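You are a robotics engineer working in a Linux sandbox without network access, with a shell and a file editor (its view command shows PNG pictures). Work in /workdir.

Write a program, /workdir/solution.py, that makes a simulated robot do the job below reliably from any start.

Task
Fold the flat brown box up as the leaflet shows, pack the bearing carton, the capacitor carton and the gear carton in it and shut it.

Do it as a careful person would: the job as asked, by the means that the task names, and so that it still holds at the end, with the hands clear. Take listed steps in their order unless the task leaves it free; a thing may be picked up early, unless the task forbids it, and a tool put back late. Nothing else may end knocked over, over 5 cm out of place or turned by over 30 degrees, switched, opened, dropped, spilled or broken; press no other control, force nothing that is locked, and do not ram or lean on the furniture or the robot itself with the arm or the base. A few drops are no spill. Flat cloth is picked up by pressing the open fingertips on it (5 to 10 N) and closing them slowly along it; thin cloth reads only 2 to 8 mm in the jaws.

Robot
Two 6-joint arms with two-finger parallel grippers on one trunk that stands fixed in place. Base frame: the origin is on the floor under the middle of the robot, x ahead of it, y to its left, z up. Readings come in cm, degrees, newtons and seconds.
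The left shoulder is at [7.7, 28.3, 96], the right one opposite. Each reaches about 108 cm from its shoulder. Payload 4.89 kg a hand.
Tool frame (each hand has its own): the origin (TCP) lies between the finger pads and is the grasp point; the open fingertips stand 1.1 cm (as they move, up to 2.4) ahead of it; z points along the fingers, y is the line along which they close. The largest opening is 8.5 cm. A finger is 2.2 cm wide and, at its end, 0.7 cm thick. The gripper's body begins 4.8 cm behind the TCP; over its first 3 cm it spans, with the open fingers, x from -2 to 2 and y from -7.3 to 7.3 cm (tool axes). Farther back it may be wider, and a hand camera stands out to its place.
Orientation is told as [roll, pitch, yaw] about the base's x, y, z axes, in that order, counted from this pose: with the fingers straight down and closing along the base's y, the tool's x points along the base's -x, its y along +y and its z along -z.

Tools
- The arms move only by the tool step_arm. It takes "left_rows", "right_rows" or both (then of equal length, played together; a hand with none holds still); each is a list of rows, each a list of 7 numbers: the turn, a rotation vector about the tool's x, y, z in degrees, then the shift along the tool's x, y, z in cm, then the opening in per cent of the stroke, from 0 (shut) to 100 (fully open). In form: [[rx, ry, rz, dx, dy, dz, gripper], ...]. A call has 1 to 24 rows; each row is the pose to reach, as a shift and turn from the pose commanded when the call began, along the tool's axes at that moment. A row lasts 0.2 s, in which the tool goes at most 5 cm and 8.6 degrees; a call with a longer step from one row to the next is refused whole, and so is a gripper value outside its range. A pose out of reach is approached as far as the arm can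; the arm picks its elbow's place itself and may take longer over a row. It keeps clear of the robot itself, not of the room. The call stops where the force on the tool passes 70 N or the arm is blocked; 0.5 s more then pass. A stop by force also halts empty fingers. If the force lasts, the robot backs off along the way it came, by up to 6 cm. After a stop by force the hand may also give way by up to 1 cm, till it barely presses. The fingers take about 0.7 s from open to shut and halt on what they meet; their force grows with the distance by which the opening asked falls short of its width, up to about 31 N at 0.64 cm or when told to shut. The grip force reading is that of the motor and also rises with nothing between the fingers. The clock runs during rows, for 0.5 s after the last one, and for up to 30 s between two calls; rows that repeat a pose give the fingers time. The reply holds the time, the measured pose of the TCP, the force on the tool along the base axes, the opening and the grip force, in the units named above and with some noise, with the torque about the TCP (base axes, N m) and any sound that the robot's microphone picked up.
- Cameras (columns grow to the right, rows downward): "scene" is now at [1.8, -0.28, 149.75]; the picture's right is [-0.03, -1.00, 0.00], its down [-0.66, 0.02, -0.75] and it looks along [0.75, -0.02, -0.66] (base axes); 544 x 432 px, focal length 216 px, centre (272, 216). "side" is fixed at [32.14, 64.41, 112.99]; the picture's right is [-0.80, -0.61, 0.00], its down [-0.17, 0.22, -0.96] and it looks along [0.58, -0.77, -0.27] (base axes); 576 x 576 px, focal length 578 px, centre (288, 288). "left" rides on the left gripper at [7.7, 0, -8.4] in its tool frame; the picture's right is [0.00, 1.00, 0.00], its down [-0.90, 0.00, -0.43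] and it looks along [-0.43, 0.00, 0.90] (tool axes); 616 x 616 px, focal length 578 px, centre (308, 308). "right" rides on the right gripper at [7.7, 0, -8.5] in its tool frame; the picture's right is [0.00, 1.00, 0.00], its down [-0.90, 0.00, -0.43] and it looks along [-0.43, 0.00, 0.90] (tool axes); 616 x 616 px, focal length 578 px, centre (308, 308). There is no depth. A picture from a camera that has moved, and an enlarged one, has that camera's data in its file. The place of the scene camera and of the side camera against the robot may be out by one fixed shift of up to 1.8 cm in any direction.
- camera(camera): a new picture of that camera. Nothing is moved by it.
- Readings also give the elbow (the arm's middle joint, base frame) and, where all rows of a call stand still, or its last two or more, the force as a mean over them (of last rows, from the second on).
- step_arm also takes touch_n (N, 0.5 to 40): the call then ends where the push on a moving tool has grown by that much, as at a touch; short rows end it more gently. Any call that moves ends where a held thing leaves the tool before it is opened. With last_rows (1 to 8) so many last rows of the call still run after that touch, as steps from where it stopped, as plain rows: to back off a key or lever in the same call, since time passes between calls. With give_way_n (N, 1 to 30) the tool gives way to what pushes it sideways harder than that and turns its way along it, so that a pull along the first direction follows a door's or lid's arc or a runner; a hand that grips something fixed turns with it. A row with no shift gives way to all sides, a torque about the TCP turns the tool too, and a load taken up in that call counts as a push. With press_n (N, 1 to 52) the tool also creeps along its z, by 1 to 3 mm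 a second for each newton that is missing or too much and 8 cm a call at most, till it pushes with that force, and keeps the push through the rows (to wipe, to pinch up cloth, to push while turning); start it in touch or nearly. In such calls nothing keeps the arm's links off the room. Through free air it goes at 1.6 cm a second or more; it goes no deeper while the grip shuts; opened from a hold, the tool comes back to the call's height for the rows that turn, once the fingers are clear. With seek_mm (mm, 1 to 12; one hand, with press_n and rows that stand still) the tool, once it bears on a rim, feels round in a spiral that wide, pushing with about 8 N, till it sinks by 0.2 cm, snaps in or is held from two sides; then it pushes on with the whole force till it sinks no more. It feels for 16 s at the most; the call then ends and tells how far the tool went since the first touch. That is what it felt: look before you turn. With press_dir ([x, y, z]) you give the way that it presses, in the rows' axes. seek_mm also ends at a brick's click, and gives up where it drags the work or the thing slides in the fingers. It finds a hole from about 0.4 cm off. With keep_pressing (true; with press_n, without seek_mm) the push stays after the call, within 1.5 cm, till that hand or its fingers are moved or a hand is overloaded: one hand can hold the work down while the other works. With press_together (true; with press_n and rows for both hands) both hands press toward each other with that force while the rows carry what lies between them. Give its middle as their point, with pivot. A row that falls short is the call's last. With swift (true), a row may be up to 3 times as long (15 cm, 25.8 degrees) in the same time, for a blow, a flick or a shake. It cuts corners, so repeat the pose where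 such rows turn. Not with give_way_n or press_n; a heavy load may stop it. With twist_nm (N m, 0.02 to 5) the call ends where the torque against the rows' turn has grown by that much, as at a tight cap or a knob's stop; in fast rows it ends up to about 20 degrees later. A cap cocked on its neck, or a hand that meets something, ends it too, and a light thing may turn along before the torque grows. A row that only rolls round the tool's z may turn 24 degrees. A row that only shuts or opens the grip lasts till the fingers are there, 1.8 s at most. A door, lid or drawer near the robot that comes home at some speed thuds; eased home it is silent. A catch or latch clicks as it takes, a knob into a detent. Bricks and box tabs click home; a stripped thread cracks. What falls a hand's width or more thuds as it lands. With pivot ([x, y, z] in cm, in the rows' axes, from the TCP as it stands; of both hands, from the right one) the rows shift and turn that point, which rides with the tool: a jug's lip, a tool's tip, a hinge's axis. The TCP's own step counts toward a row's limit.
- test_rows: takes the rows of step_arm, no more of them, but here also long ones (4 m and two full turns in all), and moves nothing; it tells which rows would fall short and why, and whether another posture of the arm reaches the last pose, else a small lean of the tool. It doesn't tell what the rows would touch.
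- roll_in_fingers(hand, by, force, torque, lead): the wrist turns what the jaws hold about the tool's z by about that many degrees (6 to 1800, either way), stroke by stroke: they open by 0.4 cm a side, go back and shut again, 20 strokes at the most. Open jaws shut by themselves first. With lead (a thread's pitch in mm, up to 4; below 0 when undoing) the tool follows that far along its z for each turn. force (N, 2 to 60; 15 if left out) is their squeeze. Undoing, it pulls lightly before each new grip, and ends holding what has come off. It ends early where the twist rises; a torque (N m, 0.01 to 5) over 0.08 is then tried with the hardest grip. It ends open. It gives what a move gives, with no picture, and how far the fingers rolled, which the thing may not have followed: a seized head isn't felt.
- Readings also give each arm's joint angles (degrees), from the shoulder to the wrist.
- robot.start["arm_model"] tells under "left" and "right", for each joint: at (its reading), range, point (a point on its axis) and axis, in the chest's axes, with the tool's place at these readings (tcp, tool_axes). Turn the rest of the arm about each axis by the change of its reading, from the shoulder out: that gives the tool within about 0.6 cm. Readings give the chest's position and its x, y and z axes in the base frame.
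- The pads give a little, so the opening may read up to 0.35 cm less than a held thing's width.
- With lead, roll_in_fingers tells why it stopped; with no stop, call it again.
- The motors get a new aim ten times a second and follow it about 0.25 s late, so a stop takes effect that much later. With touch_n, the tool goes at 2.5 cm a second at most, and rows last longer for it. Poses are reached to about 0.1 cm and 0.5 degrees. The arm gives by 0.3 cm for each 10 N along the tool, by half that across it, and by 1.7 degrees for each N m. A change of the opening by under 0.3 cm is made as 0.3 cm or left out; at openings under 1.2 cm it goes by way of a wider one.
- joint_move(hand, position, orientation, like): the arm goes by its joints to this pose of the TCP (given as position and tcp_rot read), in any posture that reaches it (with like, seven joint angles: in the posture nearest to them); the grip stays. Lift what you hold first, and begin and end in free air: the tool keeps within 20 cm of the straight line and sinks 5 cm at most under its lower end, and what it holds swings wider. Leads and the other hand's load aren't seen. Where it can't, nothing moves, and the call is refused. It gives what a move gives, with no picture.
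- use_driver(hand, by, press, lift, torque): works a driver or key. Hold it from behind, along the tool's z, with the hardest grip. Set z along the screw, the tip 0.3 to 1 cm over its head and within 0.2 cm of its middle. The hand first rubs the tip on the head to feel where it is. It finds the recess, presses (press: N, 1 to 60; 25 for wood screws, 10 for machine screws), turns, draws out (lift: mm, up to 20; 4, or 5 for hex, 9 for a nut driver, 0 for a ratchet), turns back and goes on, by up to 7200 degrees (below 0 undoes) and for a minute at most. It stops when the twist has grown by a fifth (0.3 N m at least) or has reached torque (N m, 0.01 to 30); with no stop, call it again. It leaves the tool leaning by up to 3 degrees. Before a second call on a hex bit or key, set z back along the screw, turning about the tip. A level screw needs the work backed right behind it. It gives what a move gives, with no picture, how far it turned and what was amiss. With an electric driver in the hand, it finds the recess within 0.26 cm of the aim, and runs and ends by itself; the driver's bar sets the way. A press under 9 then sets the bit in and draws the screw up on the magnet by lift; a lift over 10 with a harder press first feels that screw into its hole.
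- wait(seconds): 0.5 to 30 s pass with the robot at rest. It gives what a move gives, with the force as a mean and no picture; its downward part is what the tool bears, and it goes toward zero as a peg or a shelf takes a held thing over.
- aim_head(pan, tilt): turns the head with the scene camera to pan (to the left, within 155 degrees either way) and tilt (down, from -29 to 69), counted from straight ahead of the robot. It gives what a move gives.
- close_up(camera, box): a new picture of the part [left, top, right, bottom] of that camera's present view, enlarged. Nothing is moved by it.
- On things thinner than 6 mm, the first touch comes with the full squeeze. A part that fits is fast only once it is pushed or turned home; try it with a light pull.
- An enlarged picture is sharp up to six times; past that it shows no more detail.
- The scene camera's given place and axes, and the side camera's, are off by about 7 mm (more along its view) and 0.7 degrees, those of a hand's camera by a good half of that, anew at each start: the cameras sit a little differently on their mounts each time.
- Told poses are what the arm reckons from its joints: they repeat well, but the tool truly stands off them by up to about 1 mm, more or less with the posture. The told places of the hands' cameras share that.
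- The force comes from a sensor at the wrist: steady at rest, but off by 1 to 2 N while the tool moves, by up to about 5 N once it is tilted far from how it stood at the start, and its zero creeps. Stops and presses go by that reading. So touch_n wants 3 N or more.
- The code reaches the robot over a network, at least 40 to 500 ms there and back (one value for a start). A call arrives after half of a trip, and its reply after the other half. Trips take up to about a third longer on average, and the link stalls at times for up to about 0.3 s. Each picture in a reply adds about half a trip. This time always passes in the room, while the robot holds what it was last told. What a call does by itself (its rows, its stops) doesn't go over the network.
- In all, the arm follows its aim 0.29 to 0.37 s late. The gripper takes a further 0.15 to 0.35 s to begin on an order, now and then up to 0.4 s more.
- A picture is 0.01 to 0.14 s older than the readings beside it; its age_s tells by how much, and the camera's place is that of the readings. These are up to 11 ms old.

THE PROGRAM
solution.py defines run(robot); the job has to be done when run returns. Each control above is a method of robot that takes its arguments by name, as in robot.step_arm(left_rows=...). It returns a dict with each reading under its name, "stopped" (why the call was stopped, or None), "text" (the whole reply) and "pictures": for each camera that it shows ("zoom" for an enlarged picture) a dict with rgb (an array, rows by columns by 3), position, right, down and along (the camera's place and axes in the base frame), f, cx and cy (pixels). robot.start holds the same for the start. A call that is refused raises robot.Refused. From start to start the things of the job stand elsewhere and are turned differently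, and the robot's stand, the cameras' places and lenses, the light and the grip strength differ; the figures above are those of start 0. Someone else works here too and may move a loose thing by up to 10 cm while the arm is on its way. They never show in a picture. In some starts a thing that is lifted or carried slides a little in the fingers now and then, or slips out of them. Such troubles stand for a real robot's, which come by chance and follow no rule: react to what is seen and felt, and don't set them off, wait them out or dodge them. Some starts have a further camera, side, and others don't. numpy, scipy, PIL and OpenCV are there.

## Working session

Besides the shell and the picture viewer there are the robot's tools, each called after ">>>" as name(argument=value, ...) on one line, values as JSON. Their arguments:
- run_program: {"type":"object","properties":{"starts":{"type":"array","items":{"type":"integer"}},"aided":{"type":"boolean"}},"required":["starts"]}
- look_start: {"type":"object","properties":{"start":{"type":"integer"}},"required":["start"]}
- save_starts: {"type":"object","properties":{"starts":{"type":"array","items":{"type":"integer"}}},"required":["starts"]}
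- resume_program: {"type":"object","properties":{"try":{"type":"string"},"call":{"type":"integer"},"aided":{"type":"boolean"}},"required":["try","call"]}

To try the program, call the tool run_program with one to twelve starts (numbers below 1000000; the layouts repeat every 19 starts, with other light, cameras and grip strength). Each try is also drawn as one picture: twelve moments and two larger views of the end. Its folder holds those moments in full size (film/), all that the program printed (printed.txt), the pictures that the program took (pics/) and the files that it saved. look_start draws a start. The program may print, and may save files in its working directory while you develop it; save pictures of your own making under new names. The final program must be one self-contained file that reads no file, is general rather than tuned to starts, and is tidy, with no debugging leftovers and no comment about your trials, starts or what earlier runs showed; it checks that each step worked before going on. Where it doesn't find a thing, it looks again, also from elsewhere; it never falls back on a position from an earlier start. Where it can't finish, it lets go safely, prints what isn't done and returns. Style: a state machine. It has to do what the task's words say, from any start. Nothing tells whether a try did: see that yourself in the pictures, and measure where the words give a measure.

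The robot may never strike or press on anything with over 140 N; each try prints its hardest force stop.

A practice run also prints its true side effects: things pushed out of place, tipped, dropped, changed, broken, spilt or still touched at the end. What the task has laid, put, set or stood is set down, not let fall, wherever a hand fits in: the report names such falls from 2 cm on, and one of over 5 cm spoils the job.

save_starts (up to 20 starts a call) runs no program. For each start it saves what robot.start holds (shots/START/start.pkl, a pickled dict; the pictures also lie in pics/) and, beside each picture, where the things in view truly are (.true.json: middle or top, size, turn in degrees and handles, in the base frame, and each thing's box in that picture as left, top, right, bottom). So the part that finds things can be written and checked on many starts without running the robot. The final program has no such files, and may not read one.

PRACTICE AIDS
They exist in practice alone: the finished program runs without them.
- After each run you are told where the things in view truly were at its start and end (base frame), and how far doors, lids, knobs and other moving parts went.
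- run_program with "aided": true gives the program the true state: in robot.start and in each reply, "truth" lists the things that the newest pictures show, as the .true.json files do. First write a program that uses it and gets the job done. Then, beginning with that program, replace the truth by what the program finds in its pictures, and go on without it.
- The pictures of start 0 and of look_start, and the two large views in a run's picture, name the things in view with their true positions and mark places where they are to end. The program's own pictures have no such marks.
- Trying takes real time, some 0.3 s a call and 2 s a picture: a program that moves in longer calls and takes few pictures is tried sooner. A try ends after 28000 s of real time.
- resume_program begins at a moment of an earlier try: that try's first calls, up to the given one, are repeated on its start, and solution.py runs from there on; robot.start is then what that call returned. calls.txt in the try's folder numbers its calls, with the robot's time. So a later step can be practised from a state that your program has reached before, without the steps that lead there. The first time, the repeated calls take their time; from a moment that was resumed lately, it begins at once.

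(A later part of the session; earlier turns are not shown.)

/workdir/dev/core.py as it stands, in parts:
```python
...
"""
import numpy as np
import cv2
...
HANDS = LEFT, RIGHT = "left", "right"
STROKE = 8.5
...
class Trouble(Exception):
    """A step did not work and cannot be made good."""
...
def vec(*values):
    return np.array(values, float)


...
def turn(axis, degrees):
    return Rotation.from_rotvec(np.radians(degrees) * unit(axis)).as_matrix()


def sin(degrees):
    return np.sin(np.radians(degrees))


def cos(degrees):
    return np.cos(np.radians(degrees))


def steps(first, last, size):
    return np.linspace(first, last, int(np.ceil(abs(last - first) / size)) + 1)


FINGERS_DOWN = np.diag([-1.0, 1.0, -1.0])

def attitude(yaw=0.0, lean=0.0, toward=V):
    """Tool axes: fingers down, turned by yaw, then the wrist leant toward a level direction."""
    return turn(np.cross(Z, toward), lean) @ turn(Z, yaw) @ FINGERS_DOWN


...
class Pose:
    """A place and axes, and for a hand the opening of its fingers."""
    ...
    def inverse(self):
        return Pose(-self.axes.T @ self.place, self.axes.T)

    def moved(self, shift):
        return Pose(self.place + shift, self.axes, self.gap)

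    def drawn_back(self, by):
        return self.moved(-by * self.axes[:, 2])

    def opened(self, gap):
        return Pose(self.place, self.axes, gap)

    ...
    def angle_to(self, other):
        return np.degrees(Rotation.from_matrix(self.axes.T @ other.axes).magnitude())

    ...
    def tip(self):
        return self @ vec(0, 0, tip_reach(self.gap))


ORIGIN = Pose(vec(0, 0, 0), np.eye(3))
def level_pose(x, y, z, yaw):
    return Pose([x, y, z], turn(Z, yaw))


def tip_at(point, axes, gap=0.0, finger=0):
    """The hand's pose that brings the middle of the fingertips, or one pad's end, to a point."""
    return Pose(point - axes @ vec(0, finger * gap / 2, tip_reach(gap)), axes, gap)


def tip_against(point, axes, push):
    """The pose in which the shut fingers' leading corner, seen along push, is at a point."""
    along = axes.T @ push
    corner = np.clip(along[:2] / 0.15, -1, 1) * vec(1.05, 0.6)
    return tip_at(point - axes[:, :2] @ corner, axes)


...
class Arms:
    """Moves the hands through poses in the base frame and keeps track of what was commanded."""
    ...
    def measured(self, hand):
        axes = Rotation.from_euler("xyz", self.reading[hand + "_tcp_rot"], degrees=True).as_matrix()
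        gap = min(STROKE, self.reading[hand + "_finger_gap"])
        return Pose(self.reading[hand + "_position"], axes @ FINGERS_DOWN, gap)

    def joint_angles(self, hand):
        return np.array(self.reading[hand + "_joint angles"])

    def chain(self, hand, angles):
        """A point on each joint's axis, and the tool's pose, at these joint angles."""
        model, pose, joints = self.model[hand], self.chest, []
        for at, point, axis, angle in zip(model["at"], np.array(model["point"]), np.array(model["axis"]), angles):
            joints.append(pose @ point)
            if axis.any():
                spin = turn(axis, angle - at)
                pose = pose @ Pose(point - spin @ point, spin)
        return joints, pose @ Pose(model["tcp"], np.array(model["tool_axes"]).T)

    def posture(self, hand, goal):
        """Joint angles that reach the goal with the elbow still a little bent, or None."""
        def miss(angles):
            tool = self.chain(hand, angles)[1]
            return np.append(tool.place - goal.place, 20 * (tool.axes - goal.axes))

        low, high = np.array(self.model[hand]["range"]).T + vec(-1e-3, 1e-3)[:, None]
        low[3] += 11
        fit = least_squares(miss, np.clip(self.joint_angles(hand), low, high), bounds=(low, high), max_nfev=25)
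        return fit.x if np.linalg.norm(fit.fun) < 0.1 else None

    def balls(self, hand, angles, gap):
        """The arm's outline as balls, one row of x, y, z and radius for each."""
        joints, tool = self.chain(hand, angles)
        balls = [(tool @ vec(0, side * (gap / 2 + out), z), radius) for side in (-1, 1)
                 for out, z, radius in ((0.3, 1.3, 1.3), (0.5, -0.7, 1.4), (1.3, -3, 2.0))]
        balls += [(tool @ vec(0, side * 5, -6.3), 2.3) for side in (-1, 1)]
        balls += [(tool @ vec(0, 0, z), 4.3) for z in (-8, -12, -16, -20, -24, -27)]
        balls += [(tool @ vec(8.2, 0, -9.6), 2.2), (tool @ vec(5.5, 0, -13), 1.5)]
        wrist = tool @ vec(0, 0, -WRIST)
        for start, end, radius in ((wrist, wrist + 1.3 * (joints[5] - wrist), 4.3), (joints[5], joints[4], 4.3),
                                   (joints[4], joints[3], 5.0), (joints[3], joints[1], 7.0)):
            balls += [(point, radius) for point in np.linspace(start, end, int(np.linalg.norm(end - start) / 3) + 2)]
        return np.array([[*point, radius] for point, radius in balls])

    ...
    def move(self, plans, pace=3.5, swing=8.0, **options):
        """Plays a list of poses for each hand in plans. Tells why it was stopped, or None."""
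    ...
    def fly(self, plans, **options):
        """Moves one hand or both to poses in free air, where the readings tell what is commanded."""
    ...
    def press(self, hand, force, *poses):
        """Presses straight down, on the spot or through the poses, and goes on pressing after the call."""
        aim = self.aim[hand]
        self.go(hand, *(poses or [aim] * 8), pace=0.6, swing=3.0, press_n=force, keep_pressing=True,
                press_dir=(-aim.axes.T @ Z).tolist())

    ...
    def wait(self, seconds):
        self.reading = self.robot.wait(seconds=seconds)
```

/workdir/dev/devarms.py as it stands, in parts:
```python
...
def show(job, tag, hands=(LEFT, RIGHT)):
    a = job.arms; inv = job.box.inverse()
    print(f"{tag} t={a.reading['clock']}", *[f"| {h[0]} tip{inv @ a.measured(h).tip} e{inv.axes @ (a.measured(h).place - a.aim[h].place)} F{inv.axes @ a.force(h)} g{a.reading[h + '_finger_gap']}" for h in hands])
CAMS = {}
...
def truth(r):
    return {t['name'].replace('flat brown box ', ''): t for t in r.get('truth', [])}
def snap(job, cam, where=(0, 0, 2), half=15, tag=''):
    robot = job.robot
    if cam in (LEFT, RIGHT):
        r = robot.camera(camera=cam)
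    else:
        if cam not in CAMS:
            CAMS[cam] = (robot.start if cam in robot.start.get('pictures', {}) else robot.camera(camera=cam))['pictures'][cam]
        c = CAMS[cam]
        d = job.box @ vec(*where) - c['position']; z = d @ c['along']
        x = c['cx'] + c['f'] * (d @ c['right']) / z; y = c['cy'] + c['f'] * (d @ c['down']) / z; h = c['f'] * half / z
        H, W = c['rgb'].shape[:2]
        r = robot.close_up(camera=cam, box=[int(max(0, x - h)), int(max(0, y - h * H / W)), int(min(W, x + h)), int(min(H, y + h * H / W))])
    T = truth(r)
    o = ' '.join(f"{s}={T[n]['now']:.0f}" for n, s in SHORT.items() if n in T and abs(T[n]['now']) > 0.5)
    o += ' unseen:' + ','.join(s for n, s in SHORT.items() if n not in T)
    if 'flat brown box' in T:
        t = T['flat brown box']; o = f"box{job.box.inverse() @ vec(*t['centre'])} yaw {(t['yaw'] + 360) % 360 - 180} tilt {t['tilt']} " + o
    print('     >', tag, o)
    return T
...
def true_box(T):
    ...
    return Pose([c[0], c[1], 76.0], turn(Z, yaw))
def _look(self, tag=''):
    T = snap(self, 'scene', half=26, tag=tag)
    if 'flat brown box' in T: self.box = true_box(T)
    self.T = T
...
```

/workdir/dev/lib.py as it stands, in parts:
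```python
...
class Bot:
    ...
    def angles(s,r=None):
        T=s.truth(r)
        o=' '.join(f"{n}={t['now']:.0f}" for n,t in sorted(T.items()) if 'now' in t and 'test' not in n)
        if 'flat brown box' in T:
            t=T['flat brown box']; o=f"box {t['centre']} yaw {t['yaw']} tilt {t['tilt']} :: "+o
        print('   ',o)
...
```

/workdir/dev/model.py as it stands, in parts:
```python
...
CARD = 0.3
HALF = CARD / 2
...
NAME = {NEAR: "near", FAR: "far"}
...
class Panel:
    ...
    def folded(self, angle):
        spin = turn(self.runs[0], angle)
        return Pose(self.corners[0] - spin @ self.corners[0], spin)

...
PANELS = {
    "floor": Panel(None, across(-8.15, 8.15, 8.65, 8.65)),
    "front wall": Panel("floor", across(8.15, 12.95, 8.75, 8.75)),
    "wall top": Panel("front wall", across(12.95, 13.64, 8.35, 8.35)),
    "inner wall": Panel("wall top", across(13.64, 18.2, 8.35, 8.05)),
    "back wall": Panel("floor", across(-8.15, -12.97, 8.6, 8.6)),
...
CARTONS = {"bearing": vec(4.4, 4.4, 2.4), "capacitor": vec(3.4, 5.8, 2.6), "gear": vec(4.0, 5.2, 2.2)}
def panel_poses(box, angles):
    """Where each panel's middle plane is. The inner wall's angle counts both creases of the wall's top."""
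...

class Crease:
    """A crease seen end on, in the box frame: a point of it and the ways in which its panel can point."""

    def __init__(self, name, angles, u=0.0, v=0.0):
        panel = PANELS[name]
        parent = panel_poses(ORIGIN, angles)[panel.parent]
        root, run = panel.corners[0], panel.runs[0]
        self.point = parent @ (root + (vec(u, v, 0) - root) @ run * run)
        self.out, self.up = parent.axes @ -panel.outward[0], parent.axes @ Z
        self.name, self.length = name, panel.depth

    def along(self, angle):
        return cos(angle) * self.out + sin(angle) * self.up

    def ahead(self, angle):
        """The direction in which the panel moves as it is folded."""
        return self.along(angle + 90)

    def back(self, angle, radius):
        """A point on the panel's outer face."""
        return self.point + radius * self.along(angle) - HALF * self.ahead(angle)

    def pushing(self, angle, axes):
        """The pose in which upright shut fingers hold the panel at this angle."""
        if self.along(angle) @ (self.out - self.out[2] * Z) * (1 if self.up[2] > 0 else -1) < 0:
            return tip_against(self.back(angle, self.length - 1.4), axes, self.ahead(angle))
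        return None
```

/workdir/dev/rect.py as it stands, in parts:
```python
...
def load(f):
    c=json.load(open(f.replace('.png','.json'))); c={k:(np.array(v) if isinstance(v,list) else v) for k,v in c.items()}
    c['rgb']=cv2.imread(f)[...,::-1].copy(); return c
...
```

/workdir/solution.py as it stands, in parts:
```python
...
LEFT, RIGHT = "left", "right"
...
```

```bash
cd /workdir/dev && python3 - <<'EOF'
s=open('/workdir/dev/model.py').read()
s=s[:s.index("class Crease:")]+'''class Crease:
    """A crease seen end on: a point of it, its panel's length, and the panel's way at 0 and 90 degrees."""

    def __init__(self, point, length, out, up=Z):
        self.point, self.length, self.out, self.up = point, length, out, up

    @classmethod
    def of(cls, name, angles, u=0.0, v=0.0):
        """The crease that a panel hangs on, in the box frame, next to the flat blank's point u, v."""
        panel = PANELS[name]
        parent = panel_poses(ORIGIN, angles)[panel.parent]
        root, run = panel.corners[0], panel.runs[0]
        return cls(parent @ (root + (vec(u, v, 0) - root) @ run * run), panel.depth,
                   parent.axes @ -panel.outward[0], parent.axes @ Z)

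    def along(self, angle):
        return cos(angle) * self.out + sin(angle) * self.up

    def ahead(self, angle):
        """The direction in which the panel moves as it is folded."""
        return self.along(angle + 90)

    def back(self, angle, radius):
        """A point on the panel's outer face."""
        return self.point + radius * self.along(angle) - HALF * self.ahead(angle)

    def tip_on(self, angle, radius, axes):
        """The hand's pose with its shut fingertips on the panel's outer face."""
        return tip_against(self.back(angle, radius), axes, self.ahead(angle))

    def pushing(self, angle):
        """The pose in which upright shut fingers hold the panel of a level crease at this angle."""
        if angle > 90:
            return self.tip_on(angle, self.length - 1.4, UPRIGHT)
        corner = self.back(angle, self.length) - 1.4 * Z - 0.55 * cos(angle) ** 2 * self.out
        return tip_against(np.maximum(corner, [-np.inf, -np.inf, CARD]), UPRIGHT, -self.out)
'''
open('/workdir/dev/model.py','w').write(s)
s=open('/workdir/dev/core.py').read()
s=s.replace("FINGERS_DOWN","UPRIGHT").replace("UPRIGHT = np.diag([-1.0, 1.0, -1.0])","UPRIGHT = np.diag([-1.0, 1.0, -1.0])  # tool axes with the fingers straight down")
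open('/workdir/dev/core.py','w').write(s)
EOF
cat > job.py <<'EOF'


# ---------------------------------------------------------------- the job

SLOTS = {"bearing": vec(4.7, -0.2, CARD), "capacitor": vec(-0.2, -0.2, CARD), "gear": vec(-4.9, -0.2, CARD)}
PARKED = {LEFT: tip_at(vec(-6, 26, 24), UPRIGHT), RIGHT: tip_at(vec(-6, -44, 24), UPRIGHT)}
TRIES = 5


def on_front_wall(lean=35):
    """The left hand's pose with the end of its fingers on the front wall's outer top corner."""
    axes = attitude(-90, lean, V)
    return tip_at(vec(0, 8.3, 5.1) - 0.35 * axes[:, 0], axes)


def behind_lid(wall, lid, radius, lean):
    """The right hand's pose with its fingertips on the lid's outer face."""
    return Crease.of("lid", {"back wall": wall}).tip_on(lid, radius, attitude(90, lean, -V))


def inner_crease(wall, roll):
    """The inner wall's crease, with its angles counted from the bench."""
    crease = Crease.of("inner wall", {"front wall": wall, "inner wall": roll})
    return Crease(crease.point, crease.length, V)


def between(*states, count=6):
    """Even steps through a list of states, without the first."""
    return [state for a, b in zip(states, states[1:]) for state in np.linspace(a, b, count + 1)[1:]]


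HOLDS = {
    "floor": (RIGHT, tip_at(vec(0, -3, CARD + 0.35), attitude(0, 35, -V)), 26),
    "front wall": (LEFT, on_front_wall(), 22),
    "lid": (LEFT, tip_at(vec(0, -15.5, CARD + 0.45), attitude(-90, 25, V)), 28),
}


class Job:
    """The states of the job. Each does its step, checks it and names the state that comes next."""

    def __init__(self, robot):
        self.arms = Arms(robot)
        self.eyes = Eyes(robot, self.arms)
        self.box = None
        self.angles = {name: 0.0 for name in RANGES}
        self.unsure = set()  # creases that were worked on since the last look
        self.held_at = None
        self.carrier = None
        self.cartons = {}

    # ------------------------------------------------------------ moving and looking

    def at(self, hand):
        return self.box.inverse() @ self.arms.aim[hand]

    def go(self, hand, *poses, **options):
        """Moves a hand through poses given in the box frame."""
        self.arms.go(hand, *[self.box @ pose for pose in poses], **options)

    def feel(self, hand, shift, **options):
        return self.arms.feel(hand, self.box.axes @ shift, **options)

    def way(self, hand, goal, height):
        """Up and across to above the goal, with the fingertips no lower than height; in the base frame."""
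        here = self.at(hand)
        way = [here.moved((height - here.tip[2]) * Z)] if here.tip[2] < height - 0.5 else []
        return [self.box @ pose for pose in way + [goal.moved(max(0.0, height - goal.tip[2]) * Z)]]

    def travel(self, hand, goal, height=9.0):
        """Goes to the goal over the box, feeling its way down for the last stretch."""
        self.arms.fly({hand: self.way(hand, goal, height)})
        if goal.tip[2] < height:
            self.go(hand, goal, pace=0.5, touch_n=8)

    def park(self, *hands):
        self.arms.fly({hand: self.way(hand, PARKED[hand], 12) for hand in hands})

    def look(self, hand, u=0.0, v=0.0, axes=UPRIGHT):
        """Takes a hand's camera over a point of the box and measures where the box and its panels are."""
        self.travel(hand, tip_at(vec(u, v, 2), axes).drawn_back(21), height=12)
        self.box, self.angles = self.eyes.measure(hand, self.box, self.angles, self.unsure)
        self.unsure = set()

    def expect(self, name, low, high=180):
        if not low <= self.angles[name] <= high:
            raise Trouble(f"the {name} stands at {self.angles[name]:.0f} degrees")

    def hold(self, place):
        """Presses the box down with one hand, which goes on pressing while the other works."""
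        if self.held_at != place:
            hand, pose, force = HOLDS[place]
            self.held_at = None
            self.travel(hand, pose.moved(0.8 * Z))
            if not self.feel(hand, -1.5 * Z, force=4, pace=0.2):
                raise Trouble(f"the {place} is not under the holding hand")
            self.arms.press(hand, force)
            self.held_at = place

    def let_go(self):
        """Sets down what is carried and takes both hands off the box."""
        if self.carrier:
            self.arms.feel(self.carrier, -15 * Z, pace=0.4)
        for hand in (RIGHT, LEFT):
            gap = self.arms.measured(hand).gap
            if gap > 0.15:
                self.arms.grip(hand, min(STROKE, gap + 1.5))
            if self.box and self.at(hand).tip[2] < 21:
                self.arms.move({hand: [self.arms.aim[hand].drawn_back(8)]}, pace=2.0)
        self.held_at = self.carrier = None
        if self.box:
            self.park(*HANDS)

    # ------------------------------------------------------------ ways of folding

    def touch_bench(self, hand):
        """Lowers the fingertips to just over the bench, or to its level where they are beyond its edge."""
        touched = self.feel(hand, -(self.at(hand).tip[2] + 0.3) * Z)
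        self.go(hand, self.at(hand).moved((0.04 if touched else 0.25) * Z))

    def pry_up(self, hand, crease, squeeze=0.75, angle=53):
        """Lifts a panel that lies flat, by the friction of the fingertips on its cut edge."""
        edge = crease.back(0, crease.length)
        self.travel(hand, tip_against(edge + 0.8 * crease.out + 0.7 * Z, UPRIGHT, -crease.out))
        self.touch_bench(hand)
        if not self.feel(hand, -1.6 * crease.out):
            raise Trouble("a panel's edge is not where it was seen")
        show(self, 'edge', [hand])  #DEV
        start, radius = self.at(hand), crease.length - squeeze
        arc = [start.moved(radius * crease.along(angle * share) - crease.length * crease.out)
               for share in (0, 0, 0.15, 0.35, 0.55, 0.78, 1, 1)]
        self.go(hand, *arc, *[arc[-1].moved(by * crease.along(angle)) for by in (0.4, squeeze + 1.5)], pace=4.5)

    def sweep(self, hand, crease, rest, angle, seconds):
        """Folds a panel that stands off by rest degrees up to angle, holds it there and lets it go."""
        self.travel(hand, crease.pushing(rest).moved(1.3 * crease.out), height=7)
        self.go(hand, *[crease.pushing(a) for a in steps(rest, angle, 9)], pace=1.0)
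        self.arms.wait(seconds)
        show(self, 'swept', [hand]); self.peek()  #DEV
        away = crease.pushing(90).moved((crease.length * cos(0.58 * angle - 14) + 0.5) * crease.out)
        self.go(hand, *[crease.pushing(a) for a in steps(angle, 90, 14)], away, away.moved(4 * Z), pace=1.5)

    def fold_flat_panel(self, hand, name, place, wanted, angle, seconds, pry_v=0.0, sweep_v=0.0):
        """Pries a panel off the bench and folds it past square, so far that it springs back to wanted."""
        if self.angles[name] >= wanted:
            return
        self.hold(place)
        crease = Crease.of(name, self.angles, v=pry_v)
        spot = 0.5 * crease.point[0], crease.point[1]
        if self.angles[name] < 11:
            self.unsure.add(name)
            self.pry_up(hand, crease)
            self.look(hand, *spot)
            self.expect(name, 11)
        self.unsure.add(name)
        self.sweep(hand, Crease.of(name, self.angles, v=sweep_v), self.angles[name] - 3, angle, seconds)
        self.look(hand, *spot)
        self.expect(name, wanted)

    def swing_ear(self, hand, side, end, axes):
        """Swings an ear in round its upright crease, well past square."""
        name = f"{NAME[side]} {end} ear"
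        self.unsure |= {name, f"{NAME[side]} side"}
        crease = Crease.of(name, self.angles, u=10.05 * side)
        radius = crease.length - 1.2
        self.travel(hand, crease.tip_on(0, radius, axes).moved(2.8 * side * U), height=7)
        self.go(hand, *[crease.tip_on(a, radius, axes) for a in [*steps(0, 165, 10), *[165] * 10]], pace=1.5)
        back = [crease.tip_on(a, radius, axes) for a in steps(165, 75, 15)]
        self.go(hand, *back, back[-1].moved(5 * Z), pace=1.5)

    def square_side(self, side):
        """Nudges a side back upright, which the folding of its ear has leant outward."""
        crease = Crease.of(f"{NAME[side]} side", self.angles, v=1.0)
        clear, home = (tip_against(crease.back(a, 3.4), UPRIGHT, -crease.out) for a in (58, 97))
        self.travel(LEFT, clear, height=6.5)
        self.go(LEFT, *[home] * 6, clear, clear.moved(4 * Z), pace=0.6)

    # ------------------------------------------------------------ states: folding

    def survey(self):
        """Finds the blank and the bench's edge, and learns how the cameras sit on their mounts."""
        self.arms.fly({hand: [Pose([48, y, self.arms.aim[hand].place[2] + 3], UPRIGHT)]
                       for hand, y in ((LEFT, 42), (RIGHT, -42))})
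        self.box = self.eyes.find_blank()
        views = [self.eyes.scene_view(self.box @ vec(0, -7, 0), 34)]
        for yaw, lean, outward in ((-80, 24, 1.0), (80, 10, 0.0), (0, 10, 0.0)):
            poses = {hand: tip_at(vec(0, v, 0), attitude(way * yaw, lean, way * outward * V - U)).drawn_back(23)
                     for hand, v, way in ((LEFT, 9, 1), (RIGHT, -22, -1))}
            self.arms.fly({hand: [self.box @ pose] for hand, pose in poses.items()})
            views += [self.eyes.hand_view(hand) for hand in HANDS]
        self.box = self.eyes.calibrate(views, self.box)
        self.bench_edge = self.eyes.find_bench_edge(self.box)
        return "place_blank"

    def place_blank(self):
        """Takes the blank lightly between the fingertips at its two ends and slides it to the work place."""
        goal = level_pose(min(self.bench_edge + 11, 72.3), 16, self.box.place[2], 0)
        inward = {LEFT: -V, RIGHT: V}
        ends = {LEFT: vec(0, 18.2, 0), RIGHT: vec(0, -32.3, 0)}
        outside = {hand: tip_against(ends[hand] - 1.8 * inward[hand] + 1.2 * Z, UPRIGHT, inward[hand]) for hand in HANDS}
        self.arms.fly({hand: self.way(hand, outside[hand], 6) for hand in HANDS})
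        seen, _ = self.eyes.measure(LEFT, self.box, self.angles, set())
        if np.linalg.norm(seen @ ends[RIGHT] - self.box @ ends[RIGHT]) > 0.8:
            raise Trouble("the blank has been moved")
        if self.arms.move({hand: [self.box @ outside[hand]] for hand in HANDS}, pace=0.5, touch_n=8):
            raise Trouble("something lies beside the blank")
        heights = [self.arms.aim[hand].tip[2] for hand in HANDS if self.feel(hand, -1.9 * Z, pace=0.15)]
        if not heights:
            raise Trouble("the bench is not at the height where it was seen")
        show(self, 'bench'); print(heights)  #DEV
        self.box.place[2] = goal.place[2] = min(heights)
        self.eyes.bench_felt(min(heights))
        near = {hand: self.at(hand).moved((0.05 - self.at(hand).tip[2]) * Z) for hand in HANDS}
        self.arms.fly({hand: [self.box @ near[hand], self.box @ near[hand].moved(1.3 * inward[hand])] for hand in HANDS}, pace=0.7)
        if not self.arms.move({hand: [self.box @ near[hand].moved(2.4 * inward[hand])] for hand in HANDS}, pace=0.06, touch_n=3):
            raise Trouble("the blank is not between the hands")
        show(self, 'squeezed')  #DEV
        grips = {hand: self.at(hand).moved(0.06 * inward[hand]) for hand in HANDS}
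        self.arms.fly({hand: [pose @ grips[hand] for pose in [self.box, *self.box.toward(goal, 16)]] for hand in HANDS})
        show(self, 'carried')  #DEV
        self.box = goal
        free = {hand: grips[hand].moved(-0.9 * inward[hand]) for hand in HANDS}
        self.arms.fly({hand: [goal @ free[hand], goal @ free[hand].moved(10 * Z)] for hand in HANDS}, pace=2.5)
        self.look(LEFT)
        off = goal.inverse() @ self.box
        if abs(off.place[0]) > 1.2 or abs(off.place[1]) > 2 or abs(off.yaw) > 3:
            raise Trouble("the blank slipped on the way")
        return "fold_sides"

    def fold_sides(self):
        for word in NAME.values():
            self.fold_flat_panel(LEFT, f"{word} side", "floor", 81, 153, 25, pry_v=1.0, sweep_v=1.0)
        return "fold_front_ears"

    def fold_front_ears(self):
        self.hold("floor")
        for side, word in NAME.items():
            if self.angles[f"{word} front ear"] < 78:
                self.swing_ear(LEFT, side, "front", UPRIGHT)
                self.square_side(side)
                self.look(LEFT, 3 * side, 5)
                self.expect(f"{word} front ear", 78)
        return "raise_front_wall"

    def raise_front_wall(self):
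        """Pries the inner wall off the bench and sweeps it over the front wall, to break in their creases."""
        self.hold("floor")
        if self.angles["inner wall"] + self.angles["front wall"] < 11:
            self.unsure.add("inner wall")
            self.pry_up(LEFT, Crease(vec(0, 13.3, HALF), 4.9, V), squeeze=0.65, angle=65)
            self.look(LEFT, 0, 13)
            self.expect("inner wall", 11)
        self.unsure |= {"front wall", "inner wall"}
        states = (0, 16), (4, 45), (18, 72), (55, 75), (88, 80), (90, 105)
        way = [inner_crease(wall, roll).pushing(wall + roll) for wall, roll in [states[0], *between(*states, count=4)]]
        self.travel(LEFT, way[0].moved(1.3 * V))
        self.go(LEFT, *way, *way[-1:] * 5, pace=0.9)
        self.go(LEFT, *way[:-14:-1], way[-13].moved(3 * V + 5 * Z), pace=1.5)
        self.look(LEFT, 0, 10)
        self.expect("front wall", 30)
        return "lock_front_wall"

    def lock_front_wall(self):
        """Rolls the inner wall over the ears with the left jaws, and presses its tabs home with the right hand."""
        def wide(v, z):
            return tip_at(vec(-5, v, z), attitude(0, 55, V), STROKE, finger=1)

        def jaws(roll):
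            inner = inner_crease(90, roll).back(90 + roll, np.interp(roll, [65, 130, 180], [2.5, 3.3, 2.6]))
            outer = vec(0, np.interp(roll, [130, 180], [7.95, 8.2]), min(3.6, inner[2]))
            span = inner - outer
            lean = np.degrees(np.arctan2(span[2], -span[1]))
            return tip_at(outer - 5 * U, attitude(0, lean, V), np.linalg.norm(span), finger=1)

        if self.angles["front wall"] > 84 and self.angles["inner wall"] > 168:
            return "fold_back_ears"
        self.hold("floor")
        self.unsure |= {"front wall", "inner wall"}
        self.travel(LEFT, wide(16.6, 4.6))
        self.go(LEFT, wide(12.5, 1.7), wide(10.3, 1.9), wide(7.95, 3.6), pace=0.9)
        way = [jaws(roll) for roll in steps(57, 180, 7)]
        while way and (stopped := self.arms.move({LEFT: [self.box @ pose for pose in way]}, pace=0.5)):
            if "held thing" not in stopped:
                raise Trouble(f"the inner wall does not roll over ({stopped})")
            way = way[1 + int(np.argmin([self.at(LEFT).angle_to(pose) for pose in way])):]
        self.go(LEFT, *[jaws(180).opened(0)] * 2)
        show(self, 'rolled'); self.peek()  #DEV
        if not 0.55 < self.arms.measured(LEFT).gap < 1.3:
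            raise Trouble("the front wall is not in the jaws")
        self.held_at = None
        axes = attitude(90, 42, -V)
        wall = (self.box.inverse() @ self.arms.measured(LEFT)).place[1]
        self.travel(RIGHT, tip_at(vec(5.5, 0, 8), axes), height=8)
        self.go(RIGHT, tip_at(vec(5.5, wall - 0.4, 6.3) - 1.1 * axes[:, 0], axes), pace=0.5, touch_n=8)
        if not self.feel(RIGHT, -1.8 * Z, force=4, pace=0.2):
            raise Trouble("the front wall is not under the right hand")
        clicks = 0
        for force in (30, 42, 50):
            self.arms.press(RIGHT, force)
            show(self, 'pressed'); self.peek()  #DEV
            clicks += self.arms.reading["text"].count("click")
            if clicks >= 2:
                break
        off = self.at(RIGHT).moved(5 * Z)
        self.arms.fly({RIGHT: [self.box @ off, self.box @ off.moved(3 * Z - 16 * V)]}, pace=2.5)
        self.arms.grip(LEFT, 3.0)
        self.look(LEFT, 0, 4)
        self.expect("front wall", 84)
        self.expect("inner wall", 168, 195)
        return "fold_back_ears"

    def fold_back_ears(self):
        self.hold("front wall")
        axes = attitude(0, 10, -V)
        for side, word in reversed(NAME.items()):
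            if self.angles[f"{word} back ear"] < 78:
                self.swing_ear(RIGHT, side, "back", axes)
                self.look(RIGHT, 2 * side, -8, axes)
                self.expect(f"{word} back ear", 78)
        return "fold_lid_edges"

    def fold_lid_edges(self):
        """Folds the flap and the wings while the bench backs the lid. The flap is left springy, to hold the lid shut."""
        self.travel(RIGHT, tip_at(vec(0, -32, 16), UPRIGHT))
        self.fold_flat_panel(RIGHT, "flap", "lid", 42, 110, 0.5)
        for word in NAME.values():
            self.fold_flat_panel(RIGHT, f"{word} wing", "lid", 83, 163, 3, pry_v=-19.4, sweep_v=-23.0)
        return "raise_back_wall"

    def raise_back_wall(self):
        """Takes the near wing in the jaws and swings the back wall up by it, with the lid."""
        def by_wing(wall, gap=0.0):
            lid = panel_poses(ORIGIN, {"back wall": wall})["lid"]
            return lid @ tip_at(vec(-8.15, -22.0, 1.75), attitude(-90, 55, -V)).opened(gap)

        rest = self.angles["back wall"]
        if rest < 38:
            self.hold("front wall")
            self.unsure |= {"back wall", "lid"}
            self.travel(RIGHT, by_wing(rest, 3.5), height=by_wing(rest).tip[2] + 6)
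            if not 0.1 < self.arms.grip(RIGHT, 0) < 0.7:
                raise Trouble("the wing is not in the jaws")
            self.go(RIGHT, *[by_wing(wall) for wall in steps(rest, 88, 4)])
            self.arms.wait(1)
            self.go(RIGHT, *[by_wing(wall) for wall in steps(88, 52, 5)])
            self.arms.grip(RIGHT, 3.5)
            self.go(RIGHT, by_wing(52, 3.5).drawn_back(9))
            self.look(RIGHT, -4, -12, attitude(-60, 8, -V))
            self.expect("back wall", 38)
        self.held_at = None
        self.park(*HANDS)
        return "pack"

    # ------------------------------------------------------------ states: packing and shutting

    def plan_grasp(self, carton, length):
        """The hand and the pose to take a carton by its ends, leant no more than the reach asks for."""
        panels = panel_poses(self.box, self.angles)
        card = np.vstack([pose @ PANELS[name].rim for name, pose in panels.items() if name != "floor"])
        yaw = (carton.yaw + 90) % 180 - 90
        plans = []
        for hand in HANDS:
            for lean in range(0, 43, 3):
                toward = turn(Z, yaw) @ -U
                grasp = tip_at(carton.place + (0.6 + 1.1 * sin(lean)) * Z - 0.8 * sin(lean) * toward,
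                               attitude(yaw, lean, toward), min(STROKE, length + 2.2))
                postures = [self.arms.posture(hand, pose) for pose in (grasp, self.above(grasp))]
                if all(posture is not None for posture in postures):
                    balls = np.vstack([self.arms.balls(hand, posture, grasp.gap) for posture in postures])
                    room = (np.linalg.norm(card[:, None] - balls[:, :3], axis=2) - balls[:, 3]).min()
                    plans.append((lean + 12 * (hand == RIGHT) - 15 * min(room, 1.5), hand, grasp))
                    print('   plan', hand, lean, room)  #DEV
                    break
        if not plans:
            raise Trouble("a carton is out of reach")
        return min(plans)[1:]

    @staticmethod
    def above(grasp):
        return grasp.drawn_back(5).moved(5.5 * Z)

    def pick(self, name):
        """Takes a carton, after a last look from close by. Tells with which hand."""
        length = CARTONS[name][1]
        carton = self.cartons[name]
        hand, grasp = self.plan_grasp(carton, length)
        other = LEFT if hand == RIGHT else RIGHT
        above = self.box.inverse() @ self.above(grasp)
        self.arms.fly({hand: self.way(hand, above.moved(8 * Z), 20) + [self.box @ above], other: self.way(other, PARKED[other], 12)})
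        seen = self.eyes.carton_close_by(hand, name, carton)
        if np.linalg.norm(seen.place - carton.place) > 2:
            raise Trouble(f"the {name} carton has been moved")
        grasp = seen @ (carton.inverse() @ grasp)
        self.arms.fly({hand: [self.above(grasp), grasp.drawn_back(2).moved(2.5 * Z)]}, pace=2.0)
        self.arms.go(hand, grasp, pace=0.5, touch_n=5)
        gap = self.arms.grip(hand, length - 1.2)
        show(self, 'gripped', [hand])  #DEV
        if abs(gap - length + 0.1) > 0.5:
            raise Trouble(f"the {name} carton is not in the jaws")
        self.carrier = hand
        return hand, seen

    def put_in(self, name, hand, carton):
        """Carries a carton round the raised lid and over the far side, and sets it down in its place."""
        grasp = self.arms.aim[hand]
        lean = np.degrees(np.arccos(-grasp.axes[2, 2]))
        grip = carton.inverse() @ grasp
        down = Pose(SLOTS[name], turn(V, max(0.0, lean - 22))) @ grip
        down = Pose(down.place, attitude(0, min(lean, 22), -U), grasp.gap)
        lifted = self.box.inverse() @ self.above(grasp)
        gate = down.moved(vec(12.5, -2, 10) - SLOTS[name])
        self.go(hand, lifted, gate, down.moved(6.5 * Z), pace=2.0, swing=5.0)
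        show(self, 'over', [hand]); self.peek()  #DEV
        if not self.feel(hand, -7.3 * Z, force=4, pace=0.3) or self.at(hand).place[2] > down.place[2] + 2:
            raise Trouble(f"the {name} carton does not come down on the box's floor")
        show(self, 'down', [hand]); self.peek()  #DEV
        self.arms.grip(hand, CARTONS[name][1] + 0.8)
        self.carrier = None
        self.go(hand, self.at(hand).drawn_back(3), self.at(hand).drawn_back(3).moved(9 * Z), pace=1.5)

    def packed(self, name):
        corners = self.box.inverse() @ self.cartons[name] @ (CARTONS[name] * CUBE)
        return bool((np.abs(corners[:, 0]) < 7.7).all() and (np.abs(corners[:, 1] + 0.2) < 6.7).all() and corners[:, 2].max() < 4.7)

    def pack(self):
        self.cartons = self.eyes.find_cartons(self.box)
        for name in CARTONS:
            if not self.packed(name):
                hand, carton = self.pick(name)
                self.put_in(name, hand, carton)
                self.look(hand, -1, 0, attitude(0, 6, -V if hand == RIGHT else V))
                self.cartons[name] = self.eyes.carton_close_by(hand, name, self.box @ ORIGIN.moved(SLOTS[name]))
                if not self.packed(name):
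                    raise Trouble(f"the {name} carton does not lie in the box")
        return "shut_lid"

    def shut_lid(self):
        """The right hand lowers the lid while the left one holds the box and tucks the flap in."""
        def lower(*states, pace=0.5):
            self.go(RIGHT, *[behind_lid(*state) for state in between(*states)], pace=pace, touch_n=14)
            show(self, 'lowered'); self.peek()  #DEV

        self.travel(RIGHT, PARKED[RIGHT], height=24)
        self.hold("front wall")
        self.box, self.angles = self.eyes.measure(RIGHT, self.box, self.angles, self.unsure)
        self.unsure = {"back wall", "lid", "flap"}
        wall, lid = self.angles["back wall"] - 10, self.angles["lid"]
        start = behind_lid(wall, lid, 12.5, 55)
        self.travel(RIGHT, start.moved(-9 * V), height=20)
        self.go(RIGHT, start)
        lower((wall, lid, 12.5, 55), (70, lid, 11, 55), (90, lid, 8.5, 50), (90, 64, 9.5, 32))
        slip = self.at(LEFT).place - on_front_wall().place
        self.arms.press(LEFT, 15, *[self.box @ on_front_wall(lean).moved(slip) for lean in steps(35, 0, 3)])
        lower((90, 64, 9.5, 32), (90, 78, 9.7, 30), pace=0.4)
        self.held_at = None
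        off = self.at(LEFT).moved(2.5 * Z)
        self.arms.fly({LEFT: [self.box @ off, self.box @ off.moved(4 * Z + 16 * V)]}, pace=1.5)
        show(self, 'left'); self.peek()  #DEV
        lower((90, 78, 9.7, 30), (90, 92, 10, 15), pace=0.3)
        self.arms.wait(4)
        self.go(RIGHT, self.at(RIGHT).moved(2 * Z), pace=0.4)
        self.angles.update({"back wall": 88, "lid": 92, "flap": 88})
        self.unsure = {"lid"}
        self.look(RIGHT, 0, -2, attitude(90, 0))
        self.expect("lid", 85, 100)
        return "withdraw"

    def withdraw(self):
        self.park(*HANDS)
        return None


STEPS = {
    "survey": "finding the blank",
    "place_blank": "laying the blank ready",
    "fold_sides": "folding up the sides",
    "fold_front_ears": "turning in the front ears",
    "raise_front_wall": "raising the front wall",
    "lock_front_wall": "locking the front wall",
    "fold_back_ears": "turning in the back ears",
    "fold_lid_edges": "folding the lid's flap and wings",
    "raise_back_wall": "raising the back wall",
    "pack": "packing the cartons",
    "shut_lid": "shutting the lid",
    "withdraw": "taking the hands away",
}


def run(robot):
    job, state, failures = Job(robot), "survey", 0
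    job, state = dev_start(job, state)  #DEV
    while state:
        try:
            dev_state(job, state)  #DEV
            if failures:
                job.let_go()
                if job.box:
                    job.look(LEFT)
            state, failures = getattr(job, state)(), 0
        except (Trouble, robot.Refused) as trouble:
            failures += 1
            print(f"Trouble with {STEPS[state]}: {trouble}.")
            if failures == TRIES:
                break
    if state:
        with suppress(Trouble, robot.Refused):
            job.let_go()
        print("Not done:", ", ".join(list(STEPS.values())[list(STEPS).index(state):]) + ".")
    else:
        print("The box is folded, packed and shut.")
EOF
cat >> model.py <<'EOF'


CUBE = np.array([(u, v, z) for u in (-0.5, 0.5) for v in (-0.5, 0.5) for z in (0, 1)])
RANGES = {"front wall": (0, 92), "inner wall": (0, 186), "back wall": (0, 92), "lid": (-10, 98), "flap": (0, 105),
          **{f"{word} {part}": span for word in NAME.values()
             for part, span in (("side", (0, 100)), ("front ear", (-30, 110)), ("back ear", (-30, 110)), ("wing", (0, 110)))}}
EOF
sed -i 's/^import numpy as np$/from contextlib import suppress\n\nimport numpy as np/' core.py
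cat > deveyes.py <<'EOF'

import pickle
TN = {'front wall': 'front wall', 'back wall': 'back wall', 'lid': 'lid', 'flap': 'lid flap'}
for _w, _t in (('near', 'right'), ('far', 'left')):
    TN.update({f'{_w} side': f'{_t} side', f'{_w} front ear': f'{_t} front ear', f'{_w} back ear': f'{_t} back ear', f'{_w} wing': f'{_t} lid wing'})
def true_angles(T, angles):
    a = dict(angles)
    a.update({n: T[t]['now'] for n, t in TN.items() if t in T})
    if 'inner wall' in T and 'wall top' in T: a['inner wall'] = T['inner wall']['now'] + T['wall top']['now']
    return a
def true_carton(T, name):
    t = T[name + ' carton']; c = t['centre']
    return level_pose(c[0], c[1], t['foot_top_z'][0], (t['yaw'] + 180) % 180 - 90)
class Eyes:
    def __init__(self, robot, arms):
        self.robot, self.arms, self.log, self.T = robot, arms, [], {}
        self.scene = robot.start['pictures'].get('scene') if 'pictures' in robot.start else None
        if self.scene is None: self.scene = robot.camera(camera='scene')['pictures']['scene']
    def keep(self, name, r, key):
        T = truth(r); self.T.update(T)
        return dict(name=name, cam={k: v for k, v in r['pictures'][key].items() if k != 'rgb'}, reading={k: v for k, v in self.arms.reading.items() if k not in ('pictures', 'text', 'truth')}, T=T)
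    def save(self, kind, **data):
        self.log.append(dict(kind=kind, state=STATE[0], **data))
        pickle.dump(dict(log=self.log, model=self.arms.model), open('looks.pkl', 'wb'))
    def hand_view(self, hand):
        return self.keep(hand, self.robot.camera(camera=hand), hand)
    def scene_view(self, point, half):
        c = self.scene; d = point - c['position']; z = d @ c['along']
        x = c['cx'] + c['f'] * (d @ c['right']) / z; y = c['cy'] + c['f'] * (d @ c['down']) / z; h = c['f'] * half / z
        H, W = c['rgb'].shape[:2]
        return self.keep('scene', self.robot.close_up(camera='scene', box=[int(max(0, x - h)), int(max(0, y - h * H / W)), int(min(W, x + h)), int(min(H, y + h * H / W))]), 'zoom')
    def find_blank(self):
        self.T = {}; self.save('find', views=[self.scene_view(vec(70, 0, 76), 55)])
        return true_box(self.T)
    def calibrate(self, views, box):
        self.save('calibrate', views=views); return true_box(self.T)
    def find_bench_edge(self, box):
        m = np.mean([self.T[n + ' carton']['centre'][0] for n in CARTONS])
        return 43 + 5 * round((m - 36.6 - 43) / 5)
    def bench_felt(self, z): pass
    def measure(self, hand, box, angles, unsure):
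        old = self.T; self.T = {}
        views = [self.scene_view(box @ vec(0, -7, 2), 29), self.hand_view(hand)]
        T = self.T; self.T = {**old, **T}
        new = true_box(T) if 'flat brown box' in T else box
        a = true_angles(T, angles)
        self.save('measure', views=views, box=(box.place, box.axes), angles=dict(angles), unsure=set(unsure))
        print('     look', np.round(new.place, 2), round(new.yaw, 1), {n: round(a[n]) for n in a if n in unsure or abs(a[n] - angles[n]) > 2}, 'unseen', [n for n in unsure if TN.get(n, n) not in T])
        return new, a
    def find_cartons(self, box):
        self.save('cartons', views=[self.scene_view(box @ vec(17, -12, 0), 32)], box=(box.place, box.axes))
        return {n: true_carton(self.T, n) for n in CARTONS}
    def carton_close_by(self, hand, name, guess):
        self.save('close', views=[self.hand_view(hand)], name=name, guess=(guess.place, guess.axes))
        print('     carton', self.T[name + ' carton'])
        return true_carton(self.T, name)
EOF
python3 - <<'EOF'
s=open('/workdir/dev/old/devarms.py').read()
s=s[:s.index("def _look")].replace("F{inv.axes @ a.force(h)}","F{inv.axes @ vec(*a.reading.get(h + '_mean force', a.reading[h + '_wrist_force']))}").replace("robot = job.robot","robot = job.arms.robot")
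s+='''PEEK = [False]
def _peek(self, tag=''):
    if PEEK[0]: snap(self, 'side' if PEEK[0] == 'side' else 'scene', half=16, tag=tag)
Job.peek = _peek
STATE = ['']
def dev_state(job, state):
    STATE[0] = state; print('==', state, job.arms.reading['clock'])
def dev_start(job, state):
    return job, state
'''
open('/workdir/dev/devarms.py','w').write(s)
EOF
cat mk.sh; ./mk.sh core.py model.py job.py deveyes.py devarms.py && cd .. && python3 - <<'EOF'
import solution as S, pickle, numpy as np, time
st=pickle.load(open('shots/5/start.pkl','rb'))
class R: start=st
j=S.Job(R()); j.box=S.level_pose(54,16,76,0); j.angles.update({n:90 for n in j.angles}); j.angles.update({'back wall':50,'lid':2,'flap':57,'inner wall':180})
t=time.time()
for c in ((80,-15,0),(98,-4,-31),(101,-4,19)):
    if c[0]>90: j.box=S.level_pose(72.3,16,76,0)
    h,g=j.plan_grasp(S.level_pose(c[0],c[1],76,c[2]),5.2); print(h,time.time()-t)
EOF
```

```text
#!/bin/bash
cd /workdir/dev; cat "$@" > /workdir/solution.py; python3 -m py_compile /workdir/solution.pyTraceback (most recent call last):
  File "<stdin>", line 8, in <module>
  File "/workdir/solution.py", line 753, in plan_grasp
    raise Trouble("a carton is out of reach")
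solution.Trouble: a carton is out of reach
```

```bash
cd /workdir/dev && python3 - <<'EOF'
s=open('core.py').read()
a=s.index("    def chain(self"); b=s.index("    def balls(self")
s=s[:a]+'''    def chain(self, hand, angles):
        """A point and the direction of each joint's axis, and the tool's pose, at these joint angles."""
        model, pose, joints, axes = self.model[hand], self.chest, [], []
        for at, point, axis, angle in zip(model["at"], np.array(model["point"]), np.array(model["axis"]), angles):
            joints.append(pose @ point)
            axes.append(pose.axes @ axis)
            if axis.any():
                spin = turn(axis, angle - at)
                pose = pose @ Pose(point - spin @ point, spin)
        return np.array(joints), np.array(axes), pose @ Pose(model["tcp"], np.array(model["tool_axes"]).T)

    def posture(self, hand, goal):
        """Joint angles that reach the goal with the elbow still a little bent, or None."""
        low, high = np.array(self.model[hand]["range"]).T
        low[3] += 11
        angles = self.joint_angles(hand)
        for _ in range(30):
            joints, axes, tool = self.chain(hand, angles)
            miss = np.append(goal.place - tool.place, 20 * Rotation.from_matrix(goal.axes @ tool.axes.T).as_rotvec())
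            if np.linalg.norm(miss) < 0.05:
                return angles
            rates = np.hstack([np.cross(axes, tool.place - joints), 20 * axes]).T
            step = np.degrees(np.linalg.lstsq(rates, miss, rcond=None)[0])
            angles = np.clip(angles + step * min(1, 15 / np.abs(step).max()), low, high)
        return None

'''+s[b:]
s=s.replace("        joints, tool = self.chain(hand, angles)\n        balls","        joints, _, tool = self.chain(hand, angles)\n        balls")
open('core.py','w').write(s)
EOF
./mk.sh core.py model.py job.py deveyes.py devarms.py && cd .. && python3 - <<'EOF'
import solution as S, pickle, numpy as np, time
st=pickle.load(open('shots/5/start.pkl','rb'))
class R: start=st
j=S.Job(R()); j.box=S.level_pose(54,16,76,0); j.angles.update({n:90 for n in j.angles}); j.angles.update({'back wall':50,'lid':2,'flap':57,'inner wall':180})
print(j.arms.chain('left',st['left_joint angles'])[2].axes, j.arms.measured('left').axes)
t=time.time()
for c in ((80,-15,0),(98,-4,-31),(101,-4,19),(95,-3,-2)):
    if c[0]>90: j.box=S.level_pose(72.3,16,76,0)
    h,g=j.plan_grasp(S.level_pose(c[0],c[1],76,c[2]),5.2); print(h,time.time()-t)
EOF
```

```text
[[-1. -0. -0.]
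 [-0.  1. -0.]
 [ 0. -0. -1.]] [[-1. -0. -0.]
 [-0.  1. -0.]
 [ 0. -0. -1.]]
   plan left 9 4.007893245172176
   plan right 0 12.515917256102878
left 0.0879061222076416
   plan left 30 1.0443459418935177
   plan right 42 -3.1082066852493098
left 0.5343778133392334
   plan right 27 1.8389490211121613
right 0.9627630710601807
   plan left 24 -0.5831540267629607
   plan right 15 -0.15421087511099252
right 1.207639455795288
```

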